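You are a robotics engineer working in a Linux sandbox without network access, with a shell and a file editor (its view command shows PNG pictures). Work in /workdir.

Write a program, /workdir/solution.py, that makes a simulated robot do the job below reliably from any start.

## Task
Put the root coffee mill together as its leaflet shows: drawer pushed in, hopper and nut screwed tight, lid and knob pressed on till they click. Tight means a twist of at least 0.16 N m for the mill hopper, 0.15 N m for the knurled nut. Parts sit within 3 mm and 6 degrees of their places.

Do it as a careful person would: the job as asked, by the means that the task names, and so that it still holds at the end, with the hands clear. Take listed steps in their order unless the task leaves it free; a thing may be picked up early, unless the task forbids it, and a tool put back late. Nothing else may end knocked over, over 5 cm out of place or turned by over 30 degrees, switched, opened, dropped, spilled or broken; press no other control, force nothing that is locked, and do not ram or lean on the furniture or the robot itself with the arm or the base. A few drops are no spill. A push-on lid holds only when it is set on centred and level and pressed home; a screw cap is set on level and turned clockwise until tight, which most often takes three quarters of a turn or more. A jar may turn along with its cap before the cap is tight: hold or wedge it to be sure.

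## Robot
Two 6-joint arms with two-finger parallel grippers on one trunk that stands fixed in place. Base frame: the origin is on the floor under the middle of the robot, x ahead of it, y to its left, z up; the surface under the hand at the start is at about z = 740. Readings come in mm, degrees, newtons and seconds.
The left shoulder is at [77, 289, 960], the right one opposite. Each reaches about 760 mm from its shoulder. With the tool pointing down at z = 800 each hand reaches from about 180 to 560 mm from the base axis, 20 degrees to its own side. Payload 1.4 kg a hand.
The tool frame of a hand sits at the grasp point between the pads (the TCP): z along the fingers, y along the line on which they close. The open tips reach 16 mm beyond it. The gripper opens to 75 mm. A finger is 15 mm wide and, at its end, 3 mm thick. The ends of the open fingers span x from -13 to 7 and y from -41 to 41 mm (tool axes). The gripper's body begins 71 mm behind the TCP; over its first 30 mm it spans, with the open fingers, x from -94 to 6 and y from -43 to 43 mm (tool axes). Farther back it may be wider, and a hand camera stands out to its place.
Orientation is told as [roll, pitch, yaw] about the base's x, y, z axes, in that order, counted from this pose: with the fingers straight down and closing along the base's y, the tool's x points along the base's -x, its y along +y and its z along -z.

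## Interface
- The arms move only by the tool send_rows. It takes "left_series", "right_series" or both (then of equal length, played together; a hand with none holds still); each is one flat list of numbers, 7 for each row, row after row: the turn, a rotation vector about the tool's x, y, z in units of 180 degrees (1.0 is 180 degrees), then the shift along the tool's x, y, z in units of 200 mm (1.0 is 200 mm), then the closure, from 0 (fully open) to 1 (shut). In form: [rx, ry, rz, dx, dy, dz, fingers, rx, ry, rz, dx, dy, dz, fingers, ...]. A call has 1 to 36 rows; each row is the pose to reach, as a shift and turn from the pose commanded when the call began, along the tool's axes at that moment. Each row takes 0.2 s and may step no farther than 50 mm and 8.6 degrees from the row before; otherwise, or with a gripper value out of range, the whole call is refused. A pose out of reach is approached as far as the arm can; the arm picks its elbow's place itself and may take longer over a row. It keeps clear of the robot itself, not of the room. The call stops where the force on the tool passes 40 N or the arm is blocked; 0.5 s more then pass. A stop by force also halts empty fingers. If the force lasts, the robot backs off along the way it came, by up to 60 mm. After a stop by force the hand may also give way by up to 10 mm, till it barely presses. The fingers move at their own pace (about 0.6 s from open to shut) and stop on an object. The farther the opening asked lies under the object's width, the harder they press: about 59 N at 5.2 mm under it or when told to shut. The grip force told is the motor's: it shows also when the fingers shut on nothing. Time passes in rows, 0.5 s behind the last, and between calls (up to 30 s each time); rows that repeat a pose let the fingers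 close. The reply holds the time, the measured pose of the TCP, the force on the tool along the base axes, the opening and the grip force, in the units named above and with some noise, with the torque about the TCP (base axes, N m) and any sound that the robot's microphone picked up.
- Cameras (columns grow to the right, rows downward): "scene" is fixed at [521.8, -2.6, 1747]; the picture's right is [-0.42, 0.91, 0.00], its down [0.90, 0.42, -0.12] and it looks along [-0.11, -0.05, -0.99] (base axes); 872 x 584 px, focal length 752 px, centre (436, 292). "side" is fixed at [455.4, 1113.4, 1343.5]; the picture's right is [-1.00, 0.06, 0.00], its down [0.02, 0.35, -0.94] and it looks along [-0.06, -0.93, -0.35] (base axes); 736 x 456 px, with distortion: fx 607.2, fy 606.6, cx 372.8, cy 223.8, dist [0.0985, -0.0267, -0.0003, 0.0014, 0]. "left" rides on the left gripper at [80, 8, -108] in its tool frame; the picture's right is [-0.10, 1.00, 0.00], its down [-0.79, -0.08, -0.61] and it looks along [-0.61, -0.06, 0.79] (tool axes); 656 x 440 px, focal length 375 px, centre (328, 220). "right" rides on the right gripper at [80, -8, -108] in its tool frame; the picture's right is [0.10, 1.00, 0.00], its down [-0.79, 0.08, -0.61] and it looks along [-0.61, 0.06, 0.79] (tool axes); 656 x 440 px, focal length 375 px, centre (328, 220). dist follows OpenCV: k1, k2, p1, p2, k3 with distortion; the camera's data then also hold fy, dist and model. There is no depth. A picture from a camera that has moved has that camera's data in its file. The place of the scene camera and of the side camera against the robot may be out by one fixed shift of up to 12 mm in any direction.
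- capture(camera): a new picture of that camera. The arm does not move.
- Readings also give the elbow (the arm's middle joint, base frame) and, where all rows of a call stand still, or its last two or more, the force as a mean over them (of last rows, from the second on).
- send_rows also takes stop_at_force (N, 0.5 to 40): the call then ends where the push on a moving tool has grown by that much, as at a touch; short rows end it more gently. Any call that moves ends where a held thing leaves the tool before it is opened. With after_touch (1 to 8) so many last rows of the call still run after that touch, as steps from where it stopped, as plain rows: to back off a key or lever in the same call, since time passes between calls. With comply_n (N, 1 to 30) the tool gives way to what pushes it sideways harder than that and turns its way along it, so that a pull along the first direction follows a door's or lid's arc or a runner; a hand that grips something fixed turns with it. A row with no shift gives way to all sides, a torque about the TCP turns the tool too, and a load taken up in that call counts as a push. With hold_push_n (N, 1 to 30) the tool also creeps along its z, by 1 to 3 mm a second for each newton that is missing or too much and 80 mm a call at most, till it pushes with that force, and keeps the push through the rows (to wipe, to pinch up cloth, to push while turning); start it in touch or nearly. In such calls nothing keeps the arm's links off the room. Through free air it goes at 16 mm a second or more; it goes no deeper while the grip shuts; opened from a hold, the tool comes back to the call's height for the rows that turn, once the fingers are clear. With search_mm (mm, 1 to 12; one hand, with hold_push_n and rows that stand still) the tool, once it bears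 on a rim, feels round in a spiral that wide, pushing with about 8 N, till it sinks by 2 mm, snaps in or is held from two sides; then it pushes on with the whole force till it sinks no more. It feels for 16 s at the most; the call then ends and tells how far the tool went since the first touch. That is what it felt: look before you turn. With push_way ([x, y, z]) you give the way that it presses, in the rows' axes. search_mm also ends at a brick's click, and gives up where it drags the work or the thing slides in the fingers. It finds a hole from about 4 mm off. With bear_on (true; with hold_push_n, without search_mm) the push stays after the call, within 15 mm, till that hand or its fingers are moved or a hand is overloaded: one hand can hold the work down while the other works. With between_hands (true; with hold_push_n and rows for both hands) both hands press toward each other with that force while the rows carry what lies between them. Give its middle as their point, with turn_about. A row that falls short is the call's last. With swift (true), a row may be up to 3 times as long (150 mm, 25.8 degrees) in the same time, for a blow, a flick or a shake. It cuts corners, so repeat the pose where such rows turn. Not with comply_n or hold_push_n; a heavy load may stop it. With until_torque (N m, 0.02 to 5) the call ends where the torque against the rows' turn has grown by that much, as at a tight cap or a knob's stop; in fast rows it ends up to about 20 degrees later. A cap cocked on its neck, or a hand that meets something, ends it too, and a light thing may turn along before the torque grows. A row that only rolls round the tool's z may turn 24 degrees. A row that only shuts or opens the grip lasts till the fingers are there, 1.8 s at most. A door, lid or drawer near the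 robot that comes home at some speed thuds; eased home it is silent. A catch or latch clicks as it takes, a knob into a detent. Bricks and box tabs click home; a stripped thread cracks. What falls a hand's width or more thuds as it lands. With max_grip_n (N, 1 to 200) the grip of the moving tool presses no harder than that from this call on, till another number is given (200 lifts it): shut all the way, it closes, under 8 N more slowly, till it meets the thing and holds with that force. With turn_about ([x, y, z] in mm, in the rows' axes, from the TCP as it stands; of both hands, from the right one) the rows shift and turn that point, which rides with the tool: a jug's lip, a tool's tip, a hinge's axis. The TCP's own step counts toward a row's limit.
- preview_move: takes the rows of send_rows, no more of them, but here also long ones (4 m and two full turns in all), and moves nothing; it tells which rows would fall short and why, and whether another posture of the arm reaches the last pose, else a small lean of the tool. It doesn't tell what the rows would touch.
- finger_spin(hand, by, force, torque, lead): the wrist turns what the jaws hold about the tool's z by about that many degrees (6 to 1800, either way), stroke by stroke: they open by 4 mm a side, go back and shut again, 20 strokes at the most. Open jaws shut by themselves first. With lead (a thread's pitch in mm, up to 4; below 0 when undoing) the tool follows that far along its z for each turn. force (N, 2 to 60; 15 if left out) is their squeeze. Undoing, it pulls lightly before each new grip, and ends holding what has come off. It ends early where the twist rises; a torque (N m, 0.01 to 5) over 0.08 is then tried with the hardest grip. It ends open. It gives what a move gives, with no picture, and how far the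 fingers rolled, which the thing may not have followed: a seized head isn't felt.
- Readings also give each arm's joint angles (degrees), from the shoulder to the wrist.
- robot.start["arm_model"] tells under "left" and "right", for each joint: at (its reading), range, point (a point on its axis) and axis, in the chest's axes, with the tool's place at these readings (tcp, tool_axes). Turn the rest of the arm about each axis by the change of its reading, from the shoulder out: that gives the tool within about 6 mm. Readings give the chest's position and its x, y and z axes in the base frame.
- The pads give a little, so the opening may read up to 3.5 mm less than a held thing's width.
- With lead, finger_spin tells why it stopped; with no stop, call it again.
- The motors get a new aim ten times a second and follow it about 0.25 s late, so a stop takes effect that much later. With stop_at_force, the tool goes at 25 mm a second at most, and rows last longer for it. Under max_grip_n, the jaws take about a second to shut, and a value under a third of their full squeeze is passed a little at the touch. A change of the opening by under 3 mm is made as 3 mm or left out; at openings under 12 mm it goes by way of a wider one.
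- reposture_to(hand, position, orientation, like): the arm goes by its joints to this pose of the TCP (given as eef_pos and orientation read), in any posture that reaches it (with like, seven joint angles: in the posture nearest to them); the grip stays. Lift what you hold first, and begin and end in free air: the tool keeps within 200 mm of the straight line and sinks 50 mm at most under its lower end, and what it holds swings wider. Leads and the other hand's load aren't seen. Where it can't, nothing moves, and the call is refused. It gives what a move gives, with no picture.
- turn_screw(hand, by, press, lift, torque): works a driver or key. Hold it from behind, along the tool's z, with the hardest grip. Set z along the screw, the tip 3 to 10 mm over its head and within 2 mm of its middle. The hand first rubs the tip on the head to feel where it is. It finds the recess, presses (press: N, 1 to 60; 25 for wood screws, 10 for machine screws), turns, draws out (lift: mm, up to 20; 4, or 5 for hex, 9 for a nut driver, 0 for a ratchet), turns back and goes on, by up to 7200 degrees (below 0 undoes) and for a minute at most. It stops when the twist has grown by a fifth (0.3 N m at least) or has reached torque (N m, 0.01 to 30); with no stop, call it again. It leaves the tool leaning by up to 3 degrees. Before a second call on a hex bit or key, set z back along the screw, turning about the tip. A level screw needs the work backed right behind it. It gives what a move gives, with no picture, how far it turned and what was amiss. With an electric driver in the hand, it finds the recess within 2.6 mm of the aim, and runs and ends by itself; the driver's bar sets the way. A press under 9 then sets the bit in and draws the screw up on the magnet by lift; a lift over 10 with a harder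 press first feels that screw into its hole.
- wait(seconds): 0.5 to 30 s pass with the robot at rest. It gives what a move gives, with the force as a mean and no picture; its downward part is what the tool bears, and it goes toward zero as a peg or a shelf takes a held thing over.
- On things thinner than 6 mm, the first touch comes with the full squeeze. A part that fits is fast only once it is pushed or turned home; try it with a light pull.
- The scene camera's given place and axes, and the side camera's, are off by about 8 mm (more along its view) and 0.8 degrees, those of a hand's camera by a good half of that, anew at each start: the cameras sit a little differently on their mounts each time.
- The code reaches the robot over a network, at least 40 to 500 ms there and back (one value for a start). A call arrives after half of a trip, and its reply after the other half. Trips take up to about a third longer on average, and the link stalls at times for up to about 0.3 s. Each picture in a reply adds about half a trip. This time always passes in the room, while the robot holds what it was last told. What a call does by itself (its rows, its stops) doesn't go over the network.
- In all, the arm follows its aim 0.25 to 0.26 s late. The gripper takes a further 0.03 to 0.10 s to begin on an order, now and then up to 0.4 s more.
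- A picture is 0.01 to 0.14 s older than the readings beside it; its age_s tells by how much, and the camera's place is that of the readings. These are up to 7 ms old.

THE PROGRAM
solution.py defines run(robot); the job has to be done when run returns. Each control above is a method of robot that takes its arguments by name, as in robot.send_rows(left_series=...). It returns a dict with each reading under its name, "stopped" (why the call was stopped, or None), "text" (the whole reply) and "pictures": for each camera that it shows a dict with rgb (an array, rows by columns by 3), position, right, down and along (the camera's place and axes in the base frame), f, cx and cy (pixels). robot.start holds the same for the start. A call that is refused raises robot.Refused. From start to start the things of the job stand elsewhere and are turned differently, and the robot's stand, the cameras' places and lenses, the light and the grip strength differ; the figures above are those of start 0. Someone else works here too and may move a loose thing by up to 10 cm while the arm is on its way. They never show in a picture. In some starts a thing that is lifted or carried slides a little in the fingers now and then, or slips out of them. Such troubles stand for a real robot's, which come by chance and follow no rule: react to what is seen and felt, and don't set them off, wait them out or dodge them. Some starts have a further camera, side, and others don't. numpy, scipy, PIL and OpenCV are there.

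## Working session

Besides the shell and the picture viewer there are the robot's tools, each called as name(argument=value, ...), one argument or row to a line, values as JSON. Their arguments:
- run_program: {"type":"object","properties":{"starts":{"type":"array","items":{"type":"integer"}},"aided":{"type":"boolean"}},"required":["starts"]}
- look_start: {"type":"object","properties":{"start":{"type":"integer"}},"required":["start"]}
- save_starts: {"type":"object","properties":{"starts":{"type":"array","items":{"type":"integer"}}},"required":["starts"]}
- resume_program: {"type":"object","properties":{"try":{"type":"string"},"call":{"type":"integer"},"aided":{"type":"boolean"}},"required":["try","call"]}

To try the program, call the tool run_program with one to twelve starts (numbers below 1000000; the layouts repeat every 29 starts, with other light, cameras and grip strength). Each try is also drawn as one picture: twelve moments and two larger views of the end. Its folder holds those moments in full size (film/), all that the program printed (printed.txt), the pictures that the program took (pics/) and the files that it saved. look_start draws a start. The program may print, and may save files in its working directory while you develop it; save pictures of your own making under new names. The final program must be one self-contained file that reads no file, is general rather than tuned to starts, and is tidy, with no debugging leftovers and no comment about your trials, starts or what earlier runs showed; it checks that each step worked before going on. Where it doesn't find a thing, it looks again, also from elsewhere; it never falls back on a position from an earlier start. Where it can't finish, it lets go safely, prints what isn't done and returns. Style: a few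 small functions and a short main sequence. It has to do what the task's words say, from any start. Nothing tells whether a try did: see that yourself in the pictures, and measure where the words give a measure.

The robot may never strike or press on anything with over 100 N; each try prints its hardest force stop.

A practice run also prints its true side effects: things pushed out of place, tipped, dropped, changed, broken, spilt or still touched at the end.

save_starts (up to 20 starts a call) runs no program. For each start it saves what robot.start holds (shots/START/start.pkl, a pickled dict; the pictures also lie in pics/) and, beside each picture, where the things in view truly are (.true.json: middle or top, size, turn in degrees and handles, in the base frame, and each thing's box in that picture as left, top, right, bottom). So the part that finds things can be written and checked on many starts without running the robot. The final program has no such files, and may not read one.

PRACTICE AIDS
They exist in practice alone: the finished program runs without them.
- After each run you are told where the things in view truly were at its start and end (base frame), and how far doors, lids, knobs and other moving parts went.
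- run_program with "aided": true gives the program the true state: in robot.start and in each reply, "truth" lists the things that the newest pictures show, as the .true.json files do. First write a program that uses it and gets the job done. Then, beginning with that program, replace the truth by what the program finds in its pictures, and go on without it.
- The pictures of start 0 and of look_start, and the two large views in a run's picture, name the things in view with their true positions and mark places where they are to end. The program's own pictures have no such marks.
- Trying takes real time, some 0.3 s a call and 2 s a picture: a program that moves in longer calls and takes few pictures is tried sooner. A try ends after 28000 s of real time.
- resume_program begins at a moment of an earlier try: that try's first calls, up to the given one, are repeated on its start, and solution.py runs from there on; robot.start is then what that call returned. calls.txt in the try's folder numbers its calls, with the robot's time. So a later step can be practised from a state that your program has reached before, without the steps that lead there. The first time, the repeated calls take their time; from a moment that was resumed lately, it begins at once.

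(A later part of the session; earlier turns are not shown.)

```bash
cd /workdir && cat src/7_hands.py
```

```text
# ---------------------------------------------------------------- looking, taking and carrying

PARK = {'left': np.array([75.0, -10, 95, 80, 0, 0]), 'right': np.array([-75.0, -10, 95, 80, 0, 0])}
FIXED = spread(0.05, 0.05, 0.05, 0.05, 0.05, 0.05)
FIRM_GRIP, SLID_GRIP = spread(1, 0.5, 1, 0.4, 1.3, 0.4), spread(3, 0.7, 3, 1, 5, 1.5)
ON_MILL = {'drawer': spread(4, 0.5, 0.5, 0.1, 0.1, 0.5), 'crank': spread(0.4, 0.4, 2, 1, 3, 3),
           'spindle': spread(0.5, 0.5, 3, 1, 1, 3), 'knob': spread(2, 2, 3, 1, 1, 0.01)}


class Hands:
    """Both arms at the bench; one works while the other is parked."""

    def __init__(self, robot):
        self.robot, self.arms = robot, [Arm(robot, side) for side in SHOULDER]
        self.arms[0].other, self.arms[1].other = self.arms[::-1]
        for arm in self.arms:
            arm.calibrate_camera()
            arm.follow([arm.raised(arm.pose, [1070 - arm.pose[2, 3]])[0], PARK[arm.side]], speed=40)
        self.arm, self.clicked = self.arms[0], set()
        self.held = self.carry = self.gripped = self.in_hand = self.origin = None
        overview = self.overview()
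        self.bench = Bench(overview, find_mill([overview] + [View(robot.start['pictures'][side]) for side in SHOULDER]))
        self.planner = Planner(self.bench, self.arms)
        for arm in self.arms:
            self.align(arm)

    def travel(self, goal, load=()):
        self.arm.follow(self.planner.route(self.arm, goal, load))

    def park(self):
        if abs(self.arm.q - PARK[self.arm.side]).max() > 8:
            self.travel(self.arm.pose_at(PARK[self.arm.side]))

    def use(self, arm):
        if arm is not self.arm and self.arm is not self.bench.guard:
            self.park()
        self.arm = arm

    def withdraw(self):
        """Parks the working arm, then the one that stands guard."""
        if self.bench.guard:
            self.use(self.bench.guard)
            self.bench.guard = None
        self.park()
        for arm in self.arms:
            if arm.closure > 0.9:
                arm.set_gap(40)

    def overview(self):
        return View(self.robot.capture(camera='scene')['pictures']['scene'])

    def survey(self):
        self.withdraw()
        self.bench.update(self.overview())

    def look_at(self, target, distance, without=(), side=0):
        """A view of a point with the hand camera; the mill, where it shows, corrects the arm's errors."""
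        self.travel(self.planner.viewpoint(self.arm, target, distance, without, side))
        view = self.arm.look()
        self.see_mill(view, unsure=without)
        return view

    def align(self, arm):
        """Lets an arm learn its errors from two views of the mill, and with them where the robot stands."""
        bench, seen = self.bench, 0
        self.use(arm)
        for distance, side in ((300, 0), (200, 0), (300, 30), (200, -30), (250, 60)):
            self.travel(self.planner.viewpoint(arm, bench.mill[:3, 3] + 60 * UP, distance, ['mill'], side))
            seen += self.see_mill_anew(arm.look())
            if seen == 2:
                bench.trunk = shift_by((arm.pose - forward(arm.side, arm.q))[:3, 3]) @ TRUNK_POSE
                return
        raise Trouble(f'the {arm.side} camera does not see the mill')

    def in_view(self, without):
        """What may hide things from the camera."""
        held = [(SHAPES[self.held], self.arm.pose @ self.in_hand)] if self.held else []
        return held + list(self.bench.things([*without, 'trunk', 'leaflet']).values())

    def see_mill(self, view, guess=None, unsure=()):
        """Corrects the arm's errors by the mill and those of its parts whose place is sure."""
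        bench, turning = self.bench, ['knob'] if self.held == 'knob' else ['crank', 'knob']
        sure = [name for name in bench.fitted if name not in (*unsure, *turning)]
        others = self.in_view(['mill', *sure])
        return self.arm.observe(view, bench.assembly(sure), bench.mill, FIXED, others, guess) is not None

    def see_mill_anew(self, view):
        """As see_mill, for an arm that may be far from where it is thought to be: the mill's colours lead to it."""
        mill, others = self.bench.mill, self.in_view(['mill'])
        guesses = [mill] + [likeness(view, MILL_BLOCK, mill @ spin('z', turn), 70, False)[1] for turn in (-6, 0, 6)]
        doubt = self.arm.doubt_of(mill) + FIXED
        return self.see_mill(view, max((fit(view, BODY, guess, doubt, others) for guess in guesses), key=merit).pose)

    def see_fitted(self, name, view=None):
        """Measures a part on the mill; tells whether it is seen there. The crank may have swung, the drawer stuck."""
        arm, bench = self.arm, self.bench
        if view is None:
            view = arm.look()
            self.see_mill(view, unsure=[name])
        shape, pose, others = SHAPES[name], bench.fitted[name], self.in_view([name])
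        if name in KEYED:
            level = upright(*pose[:3, 3], yaw_of(pose))
            turned = [level @ spin('z', turn) @ spin('y', dip) for turn in range(-12, 13, 3) for dip in (-7, 0, 7)]
            options = turned if name == 'crank' else bench.home(name) @ shift(np.arange(0, 37, 2))
            pose = max(options, key=lambda option: confirmed(view, shape, option, others))
        pose = arm.observe(view, shape, pose, ON_MILL.get(name, spread(0.6, 0.6, 3, 1, 1, 0.01)), others)
        if pose is not None:
            bench.fitted[name] = pose
        return pose is not None

    def see_crank(self):
        """Finds with the scene camera how far the crank is turned from the leaflet's direction."""
        bench, riders = self.bench, [name for name in ('crank', 'knob') if name in self.bench.fitted]
        self.withdraw()
        view, axis = self.overview(), shift_by(bench.home('crank')[:3, 3])
        mill = bench.assembly([name for name in bench.fitted if name not in riders])
        view.pose = bench.mill @ inv(fit(view, mill, bench.mill, spread(2, 2, 1, 0.3, 0.3, 1.5)).pose) @ view.pose
        shape = [Placed(SHAPES[name], inv(HOMES['crank']) @ HOMES[name]) for name in riders]
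        others = self.in_view(riders)
        guesses, colours = axis @ yaws(360, 2), view.colours()
        bar = view.pixels(apply(guesses, [(x, y, 7) for x in range(30, 60, 2) for y in (-3, 0, 3)]))
        iron = view.sample(colours['iron'] + colours['dark'], bar).mean(1)
        scores = iron * [confirmed(view, shape, pose, others) for pose in guesses]
        found = max((fit(view, shape, pose, spread(1, 1, 1, 0.5, 2, 2), others)
                     for pose in guesses[np.argsort(-scores)[:3]]), key=merit)
        if found.support < 0.2:
            raise Trouble('the crank is not seen')
        for name in riders:
            bench.fitted[name] = axis @ spin('z', yaw_of(found.pose)) if name == 'crank' else bench.home(name)
        return wrap(yaw_of(found.pose) - yaw_of(bench.mill @ HOMES['crank']))

    def see_part(self, name, view, radius=0):
        """Measures where a loose part is, seeking it first within the radius; tells whether it is there."""
        bench = self.bench
        shape, pose = SHAPES[name], bench.loose[name]
        in_block, colours = name == 'spindle' and stands(pose), STANDING[name] if stands(pose) else shape
        if in_block:
            shape, pose = BLOCK + [Placed(shape, IN_BLOCK)], upright(*pose[:2, 3], yaw=yaw_of(pose))
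        others = self.in_view([name, 'block'] if in_block else [name])
        if radius:
            turns = yaws(PERIOD.get(name) if stands(pose) else None) @ pose
            more = range(-45, 45, 15) if in_block else (0, 180) if len(turns) > 1 else ()
            guesses, middle = [pose], [middle_of(colours)]
            for score, match in search(view, colours, apply(pose, middle)[0], radius, turns)[:1]:
                options = np.array([pose] + [spin('z', turn) @ match for turn in more])
                guesses += list(resting(colours, apply(match, middle)[0], options)) * (score > 0.3)
            found = max((fit(view, shape, guess, on_table(name, guess, 4, 6), others) for guess in guesses), key=merit)
            if len(guesses) == 1 and (found.support < 0.42 or found.count < 60):
                return False
            pose = found.pose
        elif len(edges_in_view(view, shape, pose, others)) < 40:
            return True
        pose = self.arm.observe(view, shape, pose, on_table(name, pose, 3, 3), others)
        if pose is None or in_block and radius and not holds_spindle(view, pose):
            return False
        bench.put(name, pose)
        return True

    def inspect(self, name):
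        """Looks at a loose part from near; tells whether it is about where it was thought to be."""
        bench, before = self.bench, self.bench.loose[name]
        seen = self.see_part(name, self.look_at(centre(name, before) * (1, 1, 0) + (TABLE + 12) * UP, 190, [name]), 40)
        if not seen:
            self.arm.mishaps.append(self.arm.pose)
            self.survey()
            if bench.stayed(name, before):
                bench.doubtful.add(name)
        return seen and bench.stayed(name, before)

    def examine(self, name, guess):
        """Tells from two sides how a doubtful part lies near a guess; True if it is there."""
        bench, place = self.bench, centre(name, guess)
        bench.loose[name] = guess
        self.use(self.planner.nearest_arm(place))
        self.arm.set_gap(75)
        view = self.look_at(place, 190, [name], -30)
        if name == 'spindle' and stands(guess) and self.see_part(name, view, 40):
            return True
        found = bench.sightings(view, name, place, 40)
        if not found:
            return False
        place = centre(name, found[0])
        options = rank(name, view, likely_stances(name, view, place), self.in_view([name]), 9, name in bench.touched)[:10]
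        bench.loose[name] = options[0][1]
        view = self.look_at(place, 190, [name], 30)
        _, pose, support = rank(name, view, options, self.in_view([name]), 3, name in bench.touched)[0]
        colours = likeness(view, SHAPES[name], pose, 2)[0]
        if support < 0.22 or colours < 0.3 or support + colours < 0.7:
            return False
        bench.put(name, pose)
        return True

    def sweep(self, name):
        """Where a doubtful part may be: in the scene picture, at its last place, or as the hand cameras see the table."""
        bench, last = self.bench, self.bench.loose.get(name)
        self.survey()
        if last is not None:
            yield from bench.sightings(bench.overview, name, last[:2, 3], 130)
            yield last
        yield from bench.sightings(bench.overview, name, bench.mill[:2, 3], 440)
        places = bench.hiding_places((bench.mill if last is None else last)[:3, 3])
        for _ in range(8):
            target, places = places[0], places[norm(places - places[0], axis=1) > 40]
            bench.loose.pop(name, None)
            self.use(self.planner.nearest_arm(target))
            with suppress(OutOfReach):
                view = self.look_at(target, 260)
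                covered = hidden(places, view.pose[:3, 3], self.in_view([]))
                places = places[~view.sees(places) | covered | (norm(places - target, axis=1) > 130)]
                yield from bench.sightings(view, name, target, 130)
            if not len(places):
                return

    def seek(self, name):
        """Looks for a part on the table; tells whether it is found."""
        bench, tried = self.bench, []
        bench.doubtful.add(name)
        for guess in self.sweep(name):
            if all(norm(centre(name, guess) - place) > 15 for place in tried):
                tried.append(centre(name, guess))
                with suppress(OutOfReach):
                    if self.examine(name, guess):
                        return True
        bench.loose.pop(name, None)
        bench.doubtful.remove(name)
        return False

    def clear_doubts(self, needed):
        """Seeks the parts that have fallen, were moved or have not been seen."""
        bench = self.bench
        for name in sorted(bench.doubtful | {needed} - set(bench.loose)):
            self.seek(name)
        if needed not in bench.loose:
            raise Trouble(f'the {needed} was not found')

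    def fit_held(self, view, in_hand, slack):
        """Fits the held part; slack is how it may have moved, in tool axes."""
        follow = to_vector(inv(in_hand) @ np.array([from_vector(step) for step in np.eye(6)]) @ in_hand).T
        follow[5] *= self.held in KEYED
        doubt = follow @ slack @ follow.T + FIXED
        return fit(view, SHAPES[self.held], self.arm.pose @ in_hand, doubt, self.in_view([])[1:])

    def see_held(self, view):
        """Measures how the part sits in the fingers, where it may have slid or tipped."""
        found, slid = (self.fit_held(view, self.gripped, slack) for slack in (FIRM_GRIP, SLID_GRIP))
        if max(found.support, slid.support) < 0.45:
            drops = np.arange(3, min(corners_of(SHAPES[self.held])[:, 2].max() - self.carry.hold.tip, 45), 6)
            guesses = [shift(z=10) @ spin('y', tip) @ shift(z=-10) @ self.gripped @ shift(z=-drop)
                       for drop in drops for tip in (-10, 0, 10)]
            slid = max([slid] + [self.fit_held(view, guess, SLID_GRIP) for guess in guesses], key=lambda f: f.support)
        if slid.support > max(found.support / 0.8, found.support + 0.8 / np.sqrt(slid.count + 1), 0.36):
            found, self.gripped = slid, inv(self.arm.pose) @ slid.pose
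        if found.support < 0.27:
            raise Trouble(f'the {self.held} has shifted in the fingers')
        self.in_hand = inv(self.arm.pose) @ found.pose

    def grip(self, name, hold, force=200):
        self.arm.set_gap(0, max_grip_n=force)
        if not -5.5 < self.arm.gap - hold.width < (2.5 if hold.fits else 9):
            raise Trouble(f'the fingers missed the {name}')

    def hold(self, carry, pose):
        """Shuts the fingers on a part that is at this pose."""
        self.in_hand = self.gripped = inv(self.arm.pose) @ pose
        self.grip(carry.name, carry.hold)
        self.held, self.carry = carry.name, carry

    def descend(self, carry):
        """Lowers the hand to a part on the table by sight; tells whether the part is still there."""
        arm, bench, name = self.arm, self.bench, carry.name
        arm.set_gap(carry.hold.opening)
        tool = bench.loose[name] @ carry.tool
        above = np.clip(apply(bench.loose[name], corners_of(SHAPES[name]))[:, 2].max() - tool[2, 3] + 23, 20, 30)
        clear = self.planner.headroom(arm, tool, above)
        self.travel(arm.pose_at(arm.raised(tool, [clear], 0)[0]))
        if clear > above:
            self.see_mill(arm.look())
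            arm.lift(above, tool)
        for approach in (lambda goal: arm.move(shift(z=4) @ goal), lambda goal: arm.settle(goal, (1.5, 1.5, 1.5))):
            view = arm.look()
            self.see_mill(view)
            if not self.see_part(name, view):
                arm.lift(clear, tool)
                return False
            approach(bench.loose[name] @ carry.tool)
        bench.doubtful.add(name)
        bench.touched.add(name)
        return True

    def drag(self, carry):
        """Draws a ring along the table by its hole."""
        arm, loose = self.arm, self.bench.loose
        path = arm.joints_for(shift_by(np.linspace((0, 0, 0), (carry.goal - loose[carry.name])[:3, 3], 20)) @ arm.pose)
        path = np.vstack([path[[0] * 4], path])
        arm.play(path + sag(path) + arm.preload(-7 * UP) + arm.tremor(len(path)) / 2)
        loose[carry.name] = carry.goal
        arm.relax()
        arm.lift(self.planner.headroom(arm, arm.pose, 25))

    def take(self, carry):
        """Grips the part between the fingers and lifts it clear."""
        arm, bench, name = self.arm, self.bench, carry.name
        self.origin = shift_by(carry.hold.aside * arm.pose[:3, 1] * (1, 1, 0)) @ bench.loose[name]
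        self.hold(carry, self.origin)
        del bench.loose[name]
        bench.doubtful.remove(name)
        tool = arm.pose
        for _ in range(3):
            missing = self.origin[2, 3] + 25 - (arm.pose @ self.in_hand)[2, 3]
            if missing > 7:
                arm.lift((arm.pose - tool)[2, 3] + missing, tool)
                if carry.fits:
                    self.see_held(arm.look())
        clear = self.planner.headroom(arm, tool, 25)
        if clear > 25:
            arm.lift(max(clear, (arm.pose - tool)[2, 3]), tool)

    def carry_to(self, goal):
        goal, load = goal @ inv(self.in_hand), apply(self.in_hand, corners_of(SHAPES[self.held]))
        for pose in [*self.planner.stopovers(self.arm, goal, load), goal]:
            self.travel(pose, load)

    def locate(self):
        """Measures the held part against the mill and gives its pose in the mill's frame."""
        view = self.arm.look()
        self.see_mill(view)
        self.see_held(view)
        return inv(self.bench.mill) @ self.arm.pose @ self.in_hand

    def line_up(self, goal, within, free=True):
        """Brings the held part to a pose at the mill, by sight."""
        for _ in range(6 if free else 3):
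            self.locate()
            if self.arm.is_at(goal, within, self.in_hand):
                break
            self.arm.move(goal, self.in_hand, free=free)

    def release(self):
        """Opens the fingers and tells where the part was left."""
        pose = self.arm.pose @ self.in_hand
        self.arm.relax()
        self.arm.set_gap(replace(self.carry.hold, aside=0).opening)
        self.held = None
        return pose

    def put_down(self, goal):
        """Leaves the held part on the table; if it was not upright, it has to be sought again."""
        name, arm, bench = self.held, self.arm, self.bench
        self.carry_to(shift(z=20) @ goal)
        with suppress(Trouble):
            arm.follow(arm.raised(goal @ inv(self.in_hand), np.linspace(16, -2, 5), 0), speed=8, free=False)
        bench.put(name, self.release())
        if tilt_of(goal) > 1 or not stands(self.origin):
            bench.doubtful.add(name)
        arm.lift(25)

    def back_off(self, height):
        """Lifts the hand; where it hangs on something, it first draws it away from the trunk or its camera from the mill."""
        arm = self.arm
        try:
            arm.lift(height)
        except Trouble:
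            away = ((arm.pose @ arm.mount) - self.bench.mill)[:3, 3] * (1, 1, 0)
            away = np.array([1, 0, 0]) if arm.pose[0, 3] < 270 else away
            arm.follow([arm.joints_for(shift_by(20 * away / norm(away)) @ arm.pose).clip(*arm.limits)], 8)
            arm.lift(height)

    def recover(self):
        """Puts back what is still held, withdraws and looks anew."""
        arm, bench, name = self.arm, self.bench, self.held
        pose = arm.pose @ self.in_hand if name else None
        if name and arm.gap > 2:
            local = inv(bench.mill) @ pose
            if name == 'drawer' and local[0, 3] < 105 and abs(local[1, 3]) < 20 and local[2, 3] < 30:
                arm.move(shift(*(108 - local[0, 3]) * bench.mill[:3, 0]) @ arm.pose)
            self.back_off(max(ARRIVAL.get(name, OVER_SPINDLE) - local[2, 3], 5) if norm(local[:2, 3]) < 80 else 25)
            goals = self.origin @ twins(name if stands(self.origin) else 'drawer')
            cost = self.planner.rate_held(name, arm, self.carry.hold, goals @ inv(self.in_hand))
            self.put_down(goals[cost.argmin()])
        else:
            self.held = None
            arm.set_gap(max(min(arm.gap + 14, 75), 75 * (1 - arm.closure)))
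            self.back_off(self.planner.headroom(arm, arm.pose, 30))
        if name:
            bench.loose.setdefault(name, resting(SHAPES[name], centre(name, pose), pose))
            bench.doubtful.add(name)
        self.survey()
```

```bash
cd /workdir && cat src/8_job.py
```

```text
# ---------------------------------------------------------------- the steps of the job

# Heights over the table at which a part can catch on its way down, and last the one at which it rests.
LEDGES = {'spindle': (80, 64.2), 'burr': (88, 82), 'hopper': (86.5,), 'lid': (167.7, 163, 154.9, 148.8, 126.5),
          'spacer': (167.7, 159.6, 153.5, 142.7), 'crank': (167.7, 159.6, 152.8), 'nut': (167,), 'knob': (178.5, 164.5)}
# Where to try next when it has caught: along and across the line of sight, and turned.
SEEKING = [(0, 0, 0), (0, 0, 0), (1, 0, 5), (-1, 0, -5), (0, 1, 0), (0, -1, 0), (2, 0, 10), (-2, 0, -10),
           (1, 1, 5), (-1, -1, -5), (1, -1, 0), (-1, 1, 0)]
SPINDLE_TOP = [Round('steel', (80, 89.3), (6, 6), 't')] + SHAPES['spindle'][3:]
SNUG, TIGHT = 0.2, 0.26    # N m beyond the wrist's own friction
SQUEEZE = {'hopper': 20, 'nut': 200}


def at_height(pose, height):
    return shift(z=TABLE + height - pose[2, 3]) @ pose


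def fetch(hands, name):
    """Takes a part and brings it before its seat, having set aside what is in the way."""
    for _ in range(12):
        hands.clear_doubts(name)
        carry = hands.planner.next_carry(name)
        hands.use(carry.arm)
        if not (hands.inspect(carry.name) and hands.descend(carry)):
            continue
        if not carry.hold.opening:
            hands.drag(carry)
            continue
        hands.take(carry)
        if carry.fits:
            return hands.carry_to(shift_by(hands.planner.seats(name)[1]) @ carry.goal)
        hands.put_down(carry.goal)
    raise Trouble(f'the way for the {name} could not be cleared')


def sink(hands, aim, ledges):
    """Lowers the held part past ledge after ledge, leaning on it where it catches. Gives its height in the end."""
    for ledge in ledges:
        passed = ledge + 4 if ledge == ledges[-1] else ledge - 2.5
        height = (hands.arm.pose @ hands.in_hand)[2, 3] - TABLE
        if height > passed or ledge == ledges[-1]:
            hands.arm.move(at_height(aim, ledge - 5), hands.in_hand, speed=2.5, free=False)
            height = hands.locate()[2, 3]
        if height > passed:
            hands.arm.lean(-6 * UP, hands.in_hand)
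            height = hands.locate()[2, 3]
        if height > passed:
            break
    return height


def lower(hands, name):
    """Lets the held part down onto its seat; where it catches, lifts it and tries a little aside."""
    arm, ledges, beyond = hands.arm, np.array(LEDGES[name]), 0.0

    def goal():
        return upright(*hands.bench.home(name)[:3, 3], yaw_of(hands.carry.goal))

    if name == 'knob':
        hands.see_fitted('crank')
    height = hands.locate()[2, 3]
    for level in (OVER_SPINDLE - 3, ledges[0] + 12):
        if height > level + 2 and level > ledges[0] + 10:
            hands.line_up(at_height(goal(), level), (2.5, 5, 2))
    for along, across, turn in SEEKING:
        ledges = ledges[min((ledges > height + 2.5).sum(), len(ledges) - 1):]
        outside = ledges[0] == LEDGES[name][0]
        sight = goal()[:3, 3] - (arm.pose @ arm.mount)[:3, 3]
        step, turn = (1.7, 0) if outside else (0.9, turn * (name == 'crank'))
        aside = apply(spin('z', bearing(sight)), [(step * along - beyond, step * across, 0)])[0]
        aim = shift_by(aside) @ goal() @ spin('z', turn)
        hands.line_up(at_height(aim, ledges[0] + 7), (0.9, 4, 1.2), free=outside)
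        height = sink(hands, aim, ledges)
        if height < min(ledges[-1] + 4, ledges[-2:].mean() if len(ledges) > 1 else np.inf):
            return
        if abs(height - LEDGES[name][0]) < 2.5:
            beyond = np.clip(0.7 * (height - ledges[0]) * norm(sight[:2]) / max(-sight[2], 50), -1.5, 1.5)
        arm.move(at_height(aim, ARRIVAL[name] if name == 'knob' else height + 7), hands.in_hand, speed=4)
        if name == 'knob':
            hands.see_fitted('crank')
            height = ARRIVAL[name]
    raise Trouble(f'the {name} does not go on')


def leave(hands, name):
    """Lets a part go on the mill and lifts the hand off it."""
    if hands.held:
        pose = hands.bench.fitted[name] = hands.release()
        if name != 'drawer':
            pose[:2, 3] = hands.bench.home(name)[:2, 3]
    hands.arm.lift(35)


def check(hands, name):
    """Looks whether a part is home, from up to three places. A click counts unless the pictures gainsay it."""
    bench, home, seen = hands.bench, hands.bench.home(name), False
    target = home[:3, 3] + corners_of(SHAPES[name])[:, 2].max() * UP + (name == 'drawer') * 33 * home[:3, 0]
    for side in (None, 0, 40):
        if hands.see_fitted(name, None if side is None else hands.look_at(target, 160, [name], side)):
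            seen, pose = True, bench.fitted[name]
            miss = abs(pose[2, 3] - home[2, 3]) - 1.5 if name in hands.clicked else norm(pose[:3, 3] - home[:3, 3])
            if miss < (2 if side is None else 2.5) and tilt_of(pose) < (12 if name == 'crank' else 5):
                if name != 'crank':
                    bench.fitted[name] = upright(*home[:3, 3], yaw_of(home if name == 'drawer' else pose))
                return
    if not seen and name in hands.clicked:
        return
    if not seen and hands.seek(name):
        del bench.fitted[name]
    hands.clicked.discard(name)
    raise Trouble(f'the {name} is not home')


def reach(hands, name, tool, hold):
    """Brings the open hand around a part on the mill; tool is the TCP pose from its base, in the room's axes."""
    arm, fitted = hands.arm, hands.bench.fitted
    arm.set_gap(hold.opening)
    hands.travel(shift_by(fitted[name][:3, 3] + 25 * UP) @ tool)
    hands.see_fitted(name)
    arm.move(shift_by(fitted[name][:3, 3]) @ tool)
    hands.see_fitted(name)
    arm.settle(shift_by(fitted[name][:3, 3]) @ tool, (2, 2.5, 2))


def bring(hands, name):
    """Has a part in hand on its seat: fetches it, or takes hold again where an earlier go left it."""
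    bench = hands.bench
    if name in bench.fitted:
        carry = hands.planner.regrip(name)
        hands.use(carry.arm)
        reach(hands, name, spin('z', yaw_of(carry.goal)) @ carry.tool, carry.hold)
        hands.hold(carry, upright(*bench.fitted[name][:3, 3], yaw_of(carry.goal)))
        del bench.fitted[name]
    else:
        fetch(hands, name)
    lower(hands, name)


def set_on(hands, name):
    bring(hands, name)
    leave(hands, name)
    check(hands, name)


def read_square(hands, name):
    """Finds how the spindle's square is turned, from three sides."""
    pose, scores = hands.bench.fitted[name], 0
    hands.use(hands.planner.nearest_arm(pose[:3, 3]))
    options = pose @ yaws(90, 5)
    for side in (-45, 0, 45):
        view = hands.look_at(pose[:3, 3] + 93 * UP, 130, [name], side)
        fits = [fit(view, SPINDLE_TOP, option, spread(0.7, 0.7, 0.7, 0.05, 0.05, 1)) for option in options]
        scores += np.array([(found.support - 0.2) * found.count for found in fits])
    hands.bench.fitted[name] = options[np.argmax(2 * scores + np.roll(scores, 1) + np.roll(scores, -1))]


def set_crank(hands, name):
    if name not in hands.bench.fitted:
        read_square(hands, 'spindle')
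    set_on(hands, name)


def press(hands, name):
    """Presses the held part down and eases off, harder each time; gives up where it yields without a click."""
    arm, clicks = hands.arm, hands.arm.clicks
    arm.relax()
    rest, place, newton, eased = arm.command, arm.pose @ hands.in_hand, arm.preload(-UP, hands.in_hand), 0
    for force in (4, 8, 14, 20, 25, 30, 35, 40, 45):
        forces, eased = np.interp(range(1, 29), (0, 17, 19, 28), (eased, force, force, min(force, 8))), min(force, 8)
        if arm.play(rest + np.outer(forces, newton)):
            return
        if arm.clicks > clicks or norm(difference(arm.pose @ hands.in_hand, place)[:3]) > 11:
            break
    arm.play(np.linspace(arm.command, rest, 5)[1:])


def press_on(hands, name):
    """Sets a part on and presses it till it clicks."""
    if name not in hands.clicked:
        clicks = hands.arm.clicks
        bring(hands, name)
        if hands.arm.clicks == clicks:
            press(hands, name)
        if hands.arm.clicks == clicks:
            raise Trouble(f'the {name} does not click')
        hands.clicked.add(name)
        leave(hands, name)
    if name == 'knob':
        hands.see_crank()
    check(hands, name)


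def enter(hands, goal):
    """Brings the drawer's back end into the mill; where it strikes the front, slides it to and fro there."""
    mill = hands.bench.mill
    goal = inv(mill) @ goal
    for up in (0.5, 0.5, 2.5, -1.5):
        hands.line_up(mill @ shift(52, 0, up) @ goal, (1.2, 1.5, 0.8))
        for across in (0, 3.5, -3.5, 7, -7):
            hands.arm.move(mill @ shift(36, across, up) @ goal, hands.in_hand, speed=3, free=False)
            if (hands.locate() - goal)[0, 3] < 41:
                return
    raise Trouble('the drawer does not go in')


def push_home(hands, name):
    """Pushes the drawer with the fingertips; where it jams, lets go and pushes again."""
    bench, home, out = hands.bench, hands.bench.home(name), hands.bench.mill[:3, 0]
    (arm, tool), left = hands.planner.drawer_push(), (bench.fitted[name] - home)[:3, 3] @ out
    hands.use(arm)
    arm.set_gap(30)
    hands.travel(shift_by((left + 16) * out) @ tool)
    for _ in range(4):
        hands.see_mill(arm.look(), unsure=[name])
        arm.settle(shift_by((left + 12) * out) @ tool, (3, 3, 3))
        arm.move(shift_by(-2 * out) @ tool, speed=4, free=False)
        rest = arm.command
        arm.play(np.linspace(rest, rest + arm.preload(-7 * out, FINGERTIP), 7)[1:])
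        miss = ((arm.pose - tool) @ FINGERTIP)[:3, 3]
        left = max(miss @ out, 0) + max(miss[2] - 5, 0)
        arm.play(np.linspace(arm.command, rest, 5)[1:])
        arm.move(shift_by((left + 22) * out) @ tool)
        bench.fitted[name] = shift_by(left * out) @ home
        if left < 3:
            return


def slide_in(hands, name):
    """Slides the drawer in as far as the grip allows, then pushes it home."""
    front = apply(hands.bench.mill, [(52, 0, 35)])[0]
    if name in hands.bench.fitted:
        hands.see_fitted(name, hands.look_at(front, 170, [name]))
    else:
        fetch(hands, name)
        enter(hands, hands.carry.goal)
        hands.arm.move(shift(z=-1.5) @ hands.carry.goal, hands.in_hand, speed=5, free=False)
        hands.locate()
        leave(hands, name)
    push_home(hands, name)
    hands.travel(hands.planner.viewpoint(hands.arm, front, 170, [name]))
    check(hands, name)


def turning(hands, angle, step):
    """Commands that turn the hand about the spindle, bearing lightly down."""
    arm = hands.arm
    turns = hands.bench.about_axis(np.linspace(0, angle, int(abs(angle) / step) + 2)[1:])
    path = arm.joints_for(turns @ arm.pose)
    return path + sag(path) + arm.preload(-4 * UP)


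def twist(hands, angle):
    """Turns what the fingers hold; tells whether its resistance ended the stroke."""
    aims = turning(hands, angle, 5)
    return bool(hands.arm.play([*aims, aims[-1] - hands.arm.preload(-4 * UP)], until_torque=SNUG))


def pull_tight(hands, angle, friction):
    """Turns on in small steps; tells whether the twist got high enough, three times in a row or once by far."""
    arm, twists, tight = hands.arm, [0, 0], False
    for aim in turning(hands, angle, 3):
        stopped = arm.play([aim])
        twists.append(arm.twist - friction)
        tight = max(np.mean(twists[-3:]), twists[-1] - 0.08) > TIGHT
        if stopped or tight:
            break
    arm.relax()
    return tight


def tighten(hands, name, stroke):
    """Screws a cap down stroke by stroke, and pulls it tight once it resists."""
    arm, hold, bench, home = stroke.arm, HOLDS[name][0], hands.bench, hands.bench.home(name)
    snug, frictions = False, [0.12]
    hands.use(arm)
    reach(hands, name, spin('z', yaw_of(home)) @ stroke.tool, hold)
    for _ in range(int(3600 / stroke.angle)):
        hands.grip(name, hold, SQUEEZE[name])
        above = bench.fitted[name][2, 3] - home[2, 3]
        tight = snug and pull_tight(hands, -stroke.angle, np.median(frictions))
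        snug = not snug and twist(hands, -stroke.angle) and above < 2.5
        if above > 2.5 and not arm.cut_short:
            frictions.append(arm.twist)
        arm.set_gap(hold.opening)
        if tight and above < 1.8:
            return leave(hands, name)
        if bench.guard:
            bench.guard.settle(stroke.stop, (5, 4, 4))
        grip = shift(z=max(above - 1.5, -0.5)) @ home @ stroke.tool
        arm.move(grip, speed=30)
        if not hands.see_fitted(name):
            raise Trouble(f'the {name} is not seen')
        arm.settle(grip, (2.5, 2.3, 3))
    raise Trouble(f'the {name} does not screw down')


def start_thread(hands, name):
    """Sets a cap on and gives it its first part of a turn."""
    if name not in hands.bench.fitted:
        bring(hands, name)
        twist(hands, -FIRST_STROKE)
        leave(hands, name)


def screw_hopper(hands, name):
    start_thread(hands, name)
    tighten(hands, name, hands.planner.stroke(name))
    check(hands, name)


def screw_nut(hands, name):
    """The spindle turns along with the nut, so the other hand stops the crank meanwhile."""
    start_thread(hands, name)
    hands.see_crank()
    stroke = hands.planner.crank_stop()
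    guard, stop = stroke.arm.other, stroke.stop
    hands.use(guard)
    guard.set_gap(0)
    hands.travel(shift(z=30) @ stop)
    hands.see_mill(guard.look(), unsure=[name])
    guard.move(stop)
    hands.see_mill(guard.look(), unsure=[name])
    guard.settle(stop, (3, 3, 3))
    hands.bench.guard = guard
    tighten(hands, name, stroke)
    check(hands, name)
    hands.withdraw()


def turn_crank(hands, direction):
    """Turns the crank by the tight nut to a direction, counted from the leaflet's."""
    hold = HOLDS['nut'][0]
    for _ in range(10):
        angle = wrap(direction - hands.see_crank())
        if abs(angle) < 3:
            return
        stroke = hands.planner.stroke('nut')
        angle = np.clip(angle, -stroke.angle, stroke.angle)
        hands.use(stroke.arm)
        reach(hands, 'nut', spin('z', yaw_of(hands.bench.mill) - (stroke.angle + angle) / 2) @ stroke.tool, hold)
        hands.grip('nut', hold, SQUEEZE['nut'])
        twist(hands, angle)
        hands.arm.set_gap(hold.opening)
        leave(hands, 'nut')
    raise Trouble('the crank does not turn to its place')


def press_knob(hands, name):
    if name not in hands.bench.fitted:
        hands.clear_doubts(name)
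        turn_crank(hands, hands.planner.handy_crank_direction())
    press_on(hands, name)


def aim_crank(hands, name):
    turn_crank(hands, 0)


STEPS = [(slide_in, 'drawer'), (set_on, 'spindle'), (set_on, 'burr'), (screw_hopper, 'hopper'), (press_on, 'lid'),
         (set_on, 'spacer'), (set_crank, 'crank'), (screw_nut, 'nut'), (press_knob, 'knob'), (aim_crank, 'crank')]


def attempt(hands, step, name):
    """Does a step; after a trouble it recovers and tries again. Tells whether the step is done."""
    troubles = Counter()
    while sum(troubles.values()) < 14 and max(troubles.values(), default=0) < 5:
        try:
            if troubles:
                hands.recover()
            step(hands, name)
            return True
        except (Trouble, hands.robot.Refused) as trouble:
            print(f'Trouble with the {name}: {trouble}')
            troubles[str(trouble)] += 1
            hands.arm.mishaps.append(hands.arm.pose)
    return False


def let_go(hands, _):
    if hands.held:
        hands.recover()
    hands.withdraw()


def run(robot):
    try:
        hands = Hands(robot)
    except Trouble as trouble:
        print('Nothing is done:', trouble)
        return
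    left = list(STEPS)
    while left and attempt(hands, *left[0]):
        del left[0]
    attempt(hands, let_go, 'hands')
    print('Not done: ' + ', '.join(dict.fromkeys(name for _, name in left)) if left else 'The mill is put together.')
```

```bash
cd /workdir && cat dev/log.py; sed -n 1,80p runs/049_start124/dbg.txt | cut -c1-220; cat runs/049_start124/printed.txt | head -40 | cut -c1-400
```

```text
import pickle as _pk, time as _time, os as _os, sys as _sys
np.set_printoptions(precision=1, suppress=True, linewidth=170)
_CAP = [3800]; _DBG = open('dbg.txt', 'w'); _ROBOT = []; _H = []
def dbg(*a):
    print(f'[{_ROBOT[0].n}]', *a, file=_DBG, flush=True)
class _Log:
    def __init__(s, robot):
        s._r = robot; s.start = robot.start; s.Refused = robot.Refused; s.n = 0; s.t = 0; s.wall = {}; s.t0 = _time.time()
        s._f = open('log.pkl', 'wb'); s._put('start', {}, robot.start); _ROBOT.append(s)
    def _put(s, name, kw, out):
        o = dict(out); s.last = out
        o['pictures'] = {c: {k: (v if k != 'rgb' else cv2.imencode('.jpg', np.ascontiguousarray(v[..., ::-1]), [cv2.IMWRITE_JPEG_QUALITY, 96, cv2.IMWRITE_JPEG_SAMPLING_FACTOR, cv2.IMWRITE_JPEG_SAMPLING_FACTOR_444])[1].tobytes()) for k, v in p.items()} for c, p in out.get('pictures', {}).items()}
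        _pk.dump((name, kw, o), s._f); s._f.flush()
    def __getattr__(s, name):
        fn = getattr(s._r, name)
        def call(**kw):
            t0 = _time.time(); out = fn(**kw); s.wall[name] = s.wall.get(name, 0) + _time.time() - t0; s.n += 1; s._put(name, kw, out); s.t = out.get('t', s.t)
            if s.t > _CAP[0]: raise RuntimeError('time cap')
            extra = {k: str(v)[:110] for k, v in out.items() if k not in ('text', 't', 'pictures', 'truth') and not k.startswith(('left', 'right', 'chest', 'stopped in')) and v is not None}
            extra.pop('stops so far', 0)
            if name != 'capture' and 'out of reach' in out['text']: extra['reach'] = out['text'][out['text'].index('out of reach'):][40:170]
            if name != 'capture' and extra: dbg('EVENT', extra)
            return out
        return call
_QUIET = []; _fit = fit; _FITS = open('fits.pkl', 'wb')
def fit(view, shape, guess, doubt, others=()):
    f = _fit(view, shape, guess, doubt, others)
    if _QUIET: _QUIET.append((view, shape, guess, doubt, others, f)); return f
    return _note(view, shape, guess, doubt, others, f)
def _note(view, shape, guess, doubt, others, f):
    name = next((n for n, s in SHAPES.items() if s is shape), 'fingers' if isinstance(shape, np.ndarray) else 'mill' if shape[0] is BODY[0] else 'other')
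    px = [view.pixels(apply(p, e[:, :3])) if len(e) else np.zeros((0, 2)) for p in (guess, f.pose) for e in [edges_in_view(view, shape, p, others)]]
    _pk.dump(dict(n=_ROBOT[0].n, name=name, px=px, support=f.support, count=f.count, view=view.pose, guess=guess, pose=f.pose, doubt=doubt, certainty=f.certainty, others=[([(type(s).__name__, vars(s)) for s in sh if not isinstance(s, Placed)], p) for sh, p in others], placed=[(next(n for n in SHAPES if SHAPES[n] is s.shape), s.pose) for s in shape if isinstance(s, Placed)]), _FITS); _FITS.flush()
    if not _QUIET: dbg(f'  fit {name} s={f.support:.2f} n={f.count} d={difference(f.pose, guess)}')
    return f
_held = Hands.see_held
def _sh(self, view):
    _QUIET.append(0); before = self.gripped
    try: return _held(self, view)
    finally:
        Q = _QUIET[1:]; _QUIET.clear()
        slid = max(Q[1:] or Q, key=lambda q: q[-1].support)
        _note(*(Q[0] if self.gripped is before else slid))
        if self.gripped is not before or slid[-1].support > Q[0][-1].support + 0.03: dbg('  SLID' if self.gripped is not before else '  (wide)', f'{Q[0][-1].support:.2f} {slid[-1].support:.2f}', difference(slid[-1].pose, Q[0][2]))
Hands.see_held = _sh
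def _short(p): return 'None' if p is None else f'{p[:3,3]} {to_vector(inv(spin("z",yaw_of(p)))@p)[3:5]} yaw {yaw_of(p):.1f}'
def _wrap(owner, name, before=None, after=None):
    fn = owner[name] if isinstance(owner, dict) else getattr(owner, name)
    def traced(*a, **k):
        if before: before(*a, **k)
        r = fn(*a, **k)
        if after: after(r, *a, **k)
        return r
    traced.__name__ = name
    owner.__setitem__(name, traced) if isinstance(owner, dict) else setattr(owner, name, traced)
def _say(n): return lambda *a, **k: dbg(f't={_ROBOT[0].t:.0f}', n, *[x for x in a if isinstance(x, (str, int, float))])
for _n in ('descend', 'drag', 'take', 'put_down', 'survey', 'recover'): _wrap(Hands, _n, _say(_n))
for _n in ('lower', 'leave', 'check', 'reach'): _wrap(globals(), _n, _say(_n))
_lag = lambda a: a.command - a.rest
_wrap(Hands, 'locate', after=lambda p, h: dbg('   AT', _short(p), 'gap', h.arm.gap, 'lag', _lag(h.arm)))
_wrap(Hands, 'see_fitted', after=lambda p, h, name, *a, **k: dbg('   SEEN', name, _short(inv(h.bench.mill) @ h.bench.fitted[name] if p else None)))
_wrap(Hands, 'examine', after=lambda r, h, name, g: dbg('   EXAM', name, r, centre(name, g), '->', centre(name, h.bench.loose[name]), 'tilt', round(tilt_of(h.bench.loose[name]))))
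_wrap(Hands, 'inspect', after=lambda r, h, name: r or dbg('   INSPECT', name, r))
_wrap(Hands, 'survey', after=lambda r, h: dbg('   DOUBTFUL', h.bench.doubtful))
_wrap(Arm, 'lean', lambda *a: dbg('   LEAN'))
_wrap(globals(), 'read_square', after=lambda r, h, n: dbg('   SQUARE', wrap(yaw_of(inv(h.bench.mill) @ h.bench.fitted[n]), 90)))
_wrap(globals(), 'turn_crank', lambda h, d: dbg('turn_crank', d))
_wrap(Hands, 'see_crank', after=lambda r, h: dbg('   CRANK', round(r, 1)))
_wrap(Planner, 'next_carry', after=lambda c, *a: dbg('CARRY', c.name, c.arm.side, 'pitch', *(round(np.degrees(np.arctan2(-(p @ c.tool)[2, 0], -(p @ c.tool)[2, 2]))) for p in (a[0].bench.loose[c.name], c.goal)), 'cost', round(c.cost, 1), 'tip', round(c.hold.tip), *(('sweep', c.hold.aside) if c.hold.aside else ()), 'SEAT' if c.fits else ('aside', c.goal[:2, 3], round(tilt_of(c.goal)))))
_wrap(globals(), 'tighten', lambda h, n, s: dbg(f't={_ROBOT[0].t:.0f} tighten', s.arm.side, round(tilt_of(s.tool @ DOWN)), s.angle, round(s.cost, 1)))
def _tw(r, h, *a):
    a, g = h.arm, h.bench.guard
    dbg('   TWIST', r, 'T', 100 * np.array(a.reply[a.side + '_ft_torque']), 'F', a.reply[a.side + '_contact_force'], 'lag', _lag(a), 'gap', a.gap, *(('guard', _lag(g)) if g else ()))
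_wrap(globals(), 'twist', after=_tw)
_follow = Arm.follow
def _f(self, path, *a, **k):
    q0 = self.q; _follow(self, path, *a, **k)
    dbg('  follow', self.side[0], int(abs(path[-1] - q0).max()), 'miss', spin('z', -self.q[0])[:3, :3] @ difference(self.pose, self.pose_at(path[-1]))[:3], '' if k.get('free', a[1] if len(a) > 1 else True) else 'contact')
Arm.follow = _f
def _pl(r, arm, *a, **k):
    if _sys._getframe(2).f_code.co_name == 'press': dbg('   PRESS', _short(inv(_H[0].bench.mill) @ arm.pose @ _H[0].in_hand), 'F', arm.reply[arm.side + '_contact_force'])
    if _sys._getframe(2).f_code.co_name == 'pull_tight': dbg('   PULL', arm.twist, 'yaw', round(yaw_of(arm.pose), 1))
_wrap(Arm, 'play', after=_pl)
Trouble.__init__ = lambda s, *a: (Exception.__init__(s, *a), dbg('TROUBLE', *a))[0]
_wrap(globals(), 'attempt', lambda h, step, name: (_H.append(h), save(h, f'{([s[0].__name__ + s[1] for s in STEPS] + [step.__name__ + name]).index(step.__name__ + name)}'), dbg(f't={_ROBOT[0].t:.0f} STEP', step.__name__, name)))
_run = run
def run(robot):
    try: return _run(_Log(robot))
    finally: dbg(f't={_ROBOT[0].t:.0f} END cpu', round(_time.process_time()), 'wall', round(_time.time() - _ROBOT[0].t0))
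def save(h, tag):
    b = dict(vars(h.bench)); ov = b.pop('overview'); b['guard'] = None; c = h.carry
    d = dict(arms=[{k: v for k, v in vars(a).items() if k not in ('robot', 'reply', 'other')} for a in h.arms], bench=b, ov=(ov.rgb.astype(np.uint8), ov.focal, ov.centre, ov.pose),
             hands={k: v for k, v in vars(h).items() if k not in ('robot', 'arms', 'arm', 'bench', 'planner', 'carry')}, arm=h.arms.index(h.arm), n=_ROBOT[0].n,
             carry=c and dict(vars(c), arm=h.arms.index(c.arm), hold=vars(c.hold)))
    _pk.dump(d, open(f'ck_{tag}.pkl', 'wb'))
def load(robot, folder, tag):
    d = _pk.load(open(f'/workdir/runs/{folder}/ck_{tag}.pkl', 'rb')); h = Hands.__new__(Hands); vars(h).update(d['hands']); h.robot = robot; h.arms = []
    for s in d['arms']:
        a = Arm.__new__(Arm); vars(a).update(s); a.robot = robot; a.reply = robot.start; h.arms.append(a); vars(a).setdefault('caution', np.zeros(6))
    h.arms[0].other, h.arms[1].other = h.arms[::-1]; d['bench'].setdefault('trunk', TRUNK_POSE); d['bench'].setdefault('touched', set())
    h.bench = Bench.__new__(Bench); vars(h.bench).update(d['bench']); rgb, f, c, pose = d['ov']
    h.bench.overview = View(dict(rgb=rgb, f=f, cx=c[0] + .5, cy=c[1] + .5), pose); h.planner = Planner(h.bench, h.arms); h.arm = h.arms[d['arm']]
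    c = d['carry']; h.carry = c and Carry(**dict(c, arm=h.arms[c['arm']], hold=Hold(**c['hold']))); _H.append(h)
    return h
[1]   fit fingers s=0.70 n=186 d=[-2.2  1.4 -2.8  0.1 -0.2 -0.1]
[2]   follow l 105 miss [ 0.3  0.4 -0.5] 
[3]   fit fingers s=0.66 n=186 d=[-0.7  3.8  5.3  0.  -0.4 -0.2]
[4]   follow r 106 miss [0.6 0.  0.5] 
[7]   follow l 112 miss [ 0.4 -1.4  2.8] 
[8]   fit mill s=0.58 n=1117 d=[-6.7  3.8 -3.1  1.9 -0.1 -2.4]
[8]   fit mill s=0.58 n=1117 d=[ 0.3  3.6  1.9  1.9 -0.2  3.6]
[8]   fit mill s=0.58 n=1117 d=[-0.8  2.5  1.9  1.9 -0.1 -2.4]
[8]   fit mill s=0.58 n=1117 d=[-3.4  0.5  1.2  1.9 -0.  -8.3]
[8]   fit mill s=0.58 n=1117 d=[-0.  0.  0.  0.  0. -0.]
[9]   follow l 23 miss [-3.2 -0.6 -3.6] 
[10]   fit mill s=0.54 n=1063 d=[ 1.7 -0.5  1.5  0.1 -0.2  0.2]
[10]   fit mill s=0.22 n=1100 d=[-0.6  0.4  0.5  0.1 -0.1  0.2]
[10]   fit mill s=0.54 n=1068 d=[ 0.5 -0.  -0.2  0.1 -0.2  0.2]
[10]   fit mill s=0.20 n=1081 d=[ 0.8  0.6  0.1 -0.  -0.  -0.1]
[10]   fit mill s=0.54 n=1073 d=[ 0.1 -0.1  0.1 -0.1 -0.1  0. ]
[12]   follow l 113 miss [-0.9 -0.6  1. ] 
[14]   follow r 100 miss [0.3 1.9 4.1] 
[15]   fit mill s=0.45 n=966 d=[-8.4  0.1  2.7 -0.5  0.7  0.2]
[15]   fit mill s=0.56 n=1025 d=[-1.1 -0.5  2.5  0.7 -0.5  6.5]
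[15]   fit mill s=0.56 n=1025 d=[-1.2 -0.5  2.5  0.7 -0.4  0.5]
[15]   fit mill s=0.56 n=1025 d=[-1.2 -0.5  2.5  0.7 -0.4 -5.5]
[15]   fit mill s=0.56 n=1025 d=[-0.  0.  0.  0. -0. -0.]
[16]   follow r 19 miss [0.9 0.2 2.7] 
[17]   fit mill s=0.50 n=696 d=[ 0.4 -0.2  0.4 -0.1  0.1 -0.1]
[17]   fit mill s=0.26 n=690 d=[-1.6 -0.1  0.2 -0.2 -0.2  0. ]
[17]   fit mill s=0.50 n=696 d=[-0.3  0.   0.1 -0.1  0.1 -0.1]
[17]   fit mill s=0.22 n=829 d=[-0.4 -1.2  1.2  0.  -0.  -0.1]
[17]   fit mill s=0.50 n=698 d=[ 0.1 -0.  -0.1 -0.   0.  -0. ]
[17] t=68 STEP slide_in drawer
[17] CARRY drawer left pitch 15 15 cost 5.2 tip 18 ('aside', array([303.3, -90.4]), 0)
[19]   follow r 100 miss [-0.8  0.2  3.6] 
[21]   follow l 98 miss [ 1.  -0.6  6.2] 
[22]   fit mill s=0.62 n=803 d=[-4.  -0.4 -2.7 -0.   0.5 -0.2]
[22]   fit drawer s=0.59 n=634 d=[ 0.5 -1.9  0.2  0.1 -0.  -1.9]
[22]   fit drawer s=0.60 n=634 d=[ 10.2 -10.    0.2   0.1  -0.   -2. ]
[22]   fit drawer s=0.46 n=589 d=[-3.6  3.4  0.1  0.  -0.   2. ]
[22]   fit drawer s=0.59 n=634 d=[ 10.2 -10.    0.2   0.1  -0.    2. ]
[22]   fit drawer s=0.61 n=634 d=[-0.2  0.1  0.5  0.2 -0.   0.1]
[22] t=95 descend
[24]   follow l 68 miss [-1.8 -1.8 -2.1] 
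[25]   fit mill s=0.00 n=0 d=[0. 0. 0. 0. 0. 0.]
[25]   fit drawer s=0.54 n=593 d=[ 0.2  0.9 -0.4  0.6  0.4  0.2]
[26]   follow l 2 miss [-0.8 -0.6  0.6] 
[27]   fit mill s=0.00 n=0 d=[0. 0. 0. 0. 0. 0.]
[27]   fit drawer s=0.54 n=573 d=[-0.1 -0.5  0.3 -0.  -0.1 -0. ]
[28]   follow l 0 miss [ 3.1 -0.1  1.2] 
[29]   follow l 0 miss [-0.3 -0.5 -2.1] 
[30]   follow l 0 miss [-2.5 -0.2 -2.7] 
[31]   follow l 0 miss [0.5 0.6 0.4] 
[31] t=124 take
[33] EVENT {'stopped': 'stopped in row 7 (left hand): the held thing left the tool; the commanded pose is now the measured one'}
[33] TROUBLE the left arm did not arrive: stopped in row 7 (left hand): the held thing left the tool; the commanded pose is now the measured one
[33] t=127 recover
[36]   follow l 5 miss [1.9 0.6 2.4] 
[36] t=136 survey
[38]   follow l 97 miss [-0.8 -0.4  1.7] 
[39]    DOUBTFUL {'drawer'}
[39] t=146 survey
[40]    DOUBTFUL {'drawer'}
[43]   follow l 98 miss [ 0.3 -1.2  4.5] 
[44]   fit mill s=0.46 n=400 d=[ 3.6 -3.3  1.3 -0.6 -0.2  0.2]
[44]   fit drawer s=0.37 n=379 d=[ 1.4 -1.1 -1.9 -0.7  0.4 -2.9]
[44]   fit drawer s=0.20 n=433 d=[  3.7   0.8  -1.1  -4.3 -11.3  11.5]
[44]   fit drawer s=0.16 n=141 d=[  1.2   2.8   0.6 -16.1 -14.1 -12.6]
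[44]   fit drawer s=0.13 n=495 d=[ 0.1  0.5  0.6 -0.4  1.   0.9]
[44]   fit drawer s=0.31 n=283 d=[  8.2  -3.4   0.3  -6.2  -6.3 -12.7]
[44]   fit drawer s=0.25 n=298 d=[-0.7 -0.8 -1.4 -3.3 -3.3 -5. ]
[44]   fit drawer s=0.20 n=330 d=[-4.9 -4.4 -0.9 -4.3 -2.8  5.3]
[44]   fit drawer s=0.41 n=363 d=[-2.3  2.6 -0.1 -8.6 -6.8  7.5]
[44]   fit drawer s=0.26 n=318 d=[-4.  -6.8 -1.8 -3.9 -2.  14.3]
[44]   fit drawer s=0.18 n=504 d=[-0.3  0.3  0.6 -0.2  0.4 -0.5]
[44]   fit drawer s=0.13 n=374 d=[ -1.   -1.9   5.6 -15.5  -3.8  10.7]
[44]   fit drawer s=0.19 n=482 d=[ 0.5  0.4 -0.5 -0.4  0.8  2.7]
[44]   fit drawer s=0.24 n=305 d=[-1.5 -8.5  1.4  0.7  2.6  2.5]
[44]   fit drawer s=0.41 n=581 d=[-0.2  0.7  1.1 -0.7 -0.8 -2.2]
[44]   fit drawer s=0.40 n=380 d=[ 0.2  1.8 -2.3 -0.9  0.4 17.3]
[44]   fit drawer s=0.25 n=320 d=[  2.6   0.5  -4.3  -4.9  -7.1 -22.4]
[44]   fit drawer s=0.21 n=354 d=[  0.7   0.9  -0.1   1.6   2.6 -17.1]
[44]   fit drawer s=0.11 n=273 d=[ -4.1   7.8   2.8 -12.5   3.9 -16.7]
Trouble with the drawer: the left arm did not arrive: stopped in row 7 (left hand): the held thing left the tool; the commanded pose is now the measured one
Trouble with the drawer: the way for the drawer could not be cleared
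Trouble with the nut: the left arm did not arrive: stopped in row 9 (left hand): the held thing left the tool; the commanded pose is now the measured one
The mill is put together.
```

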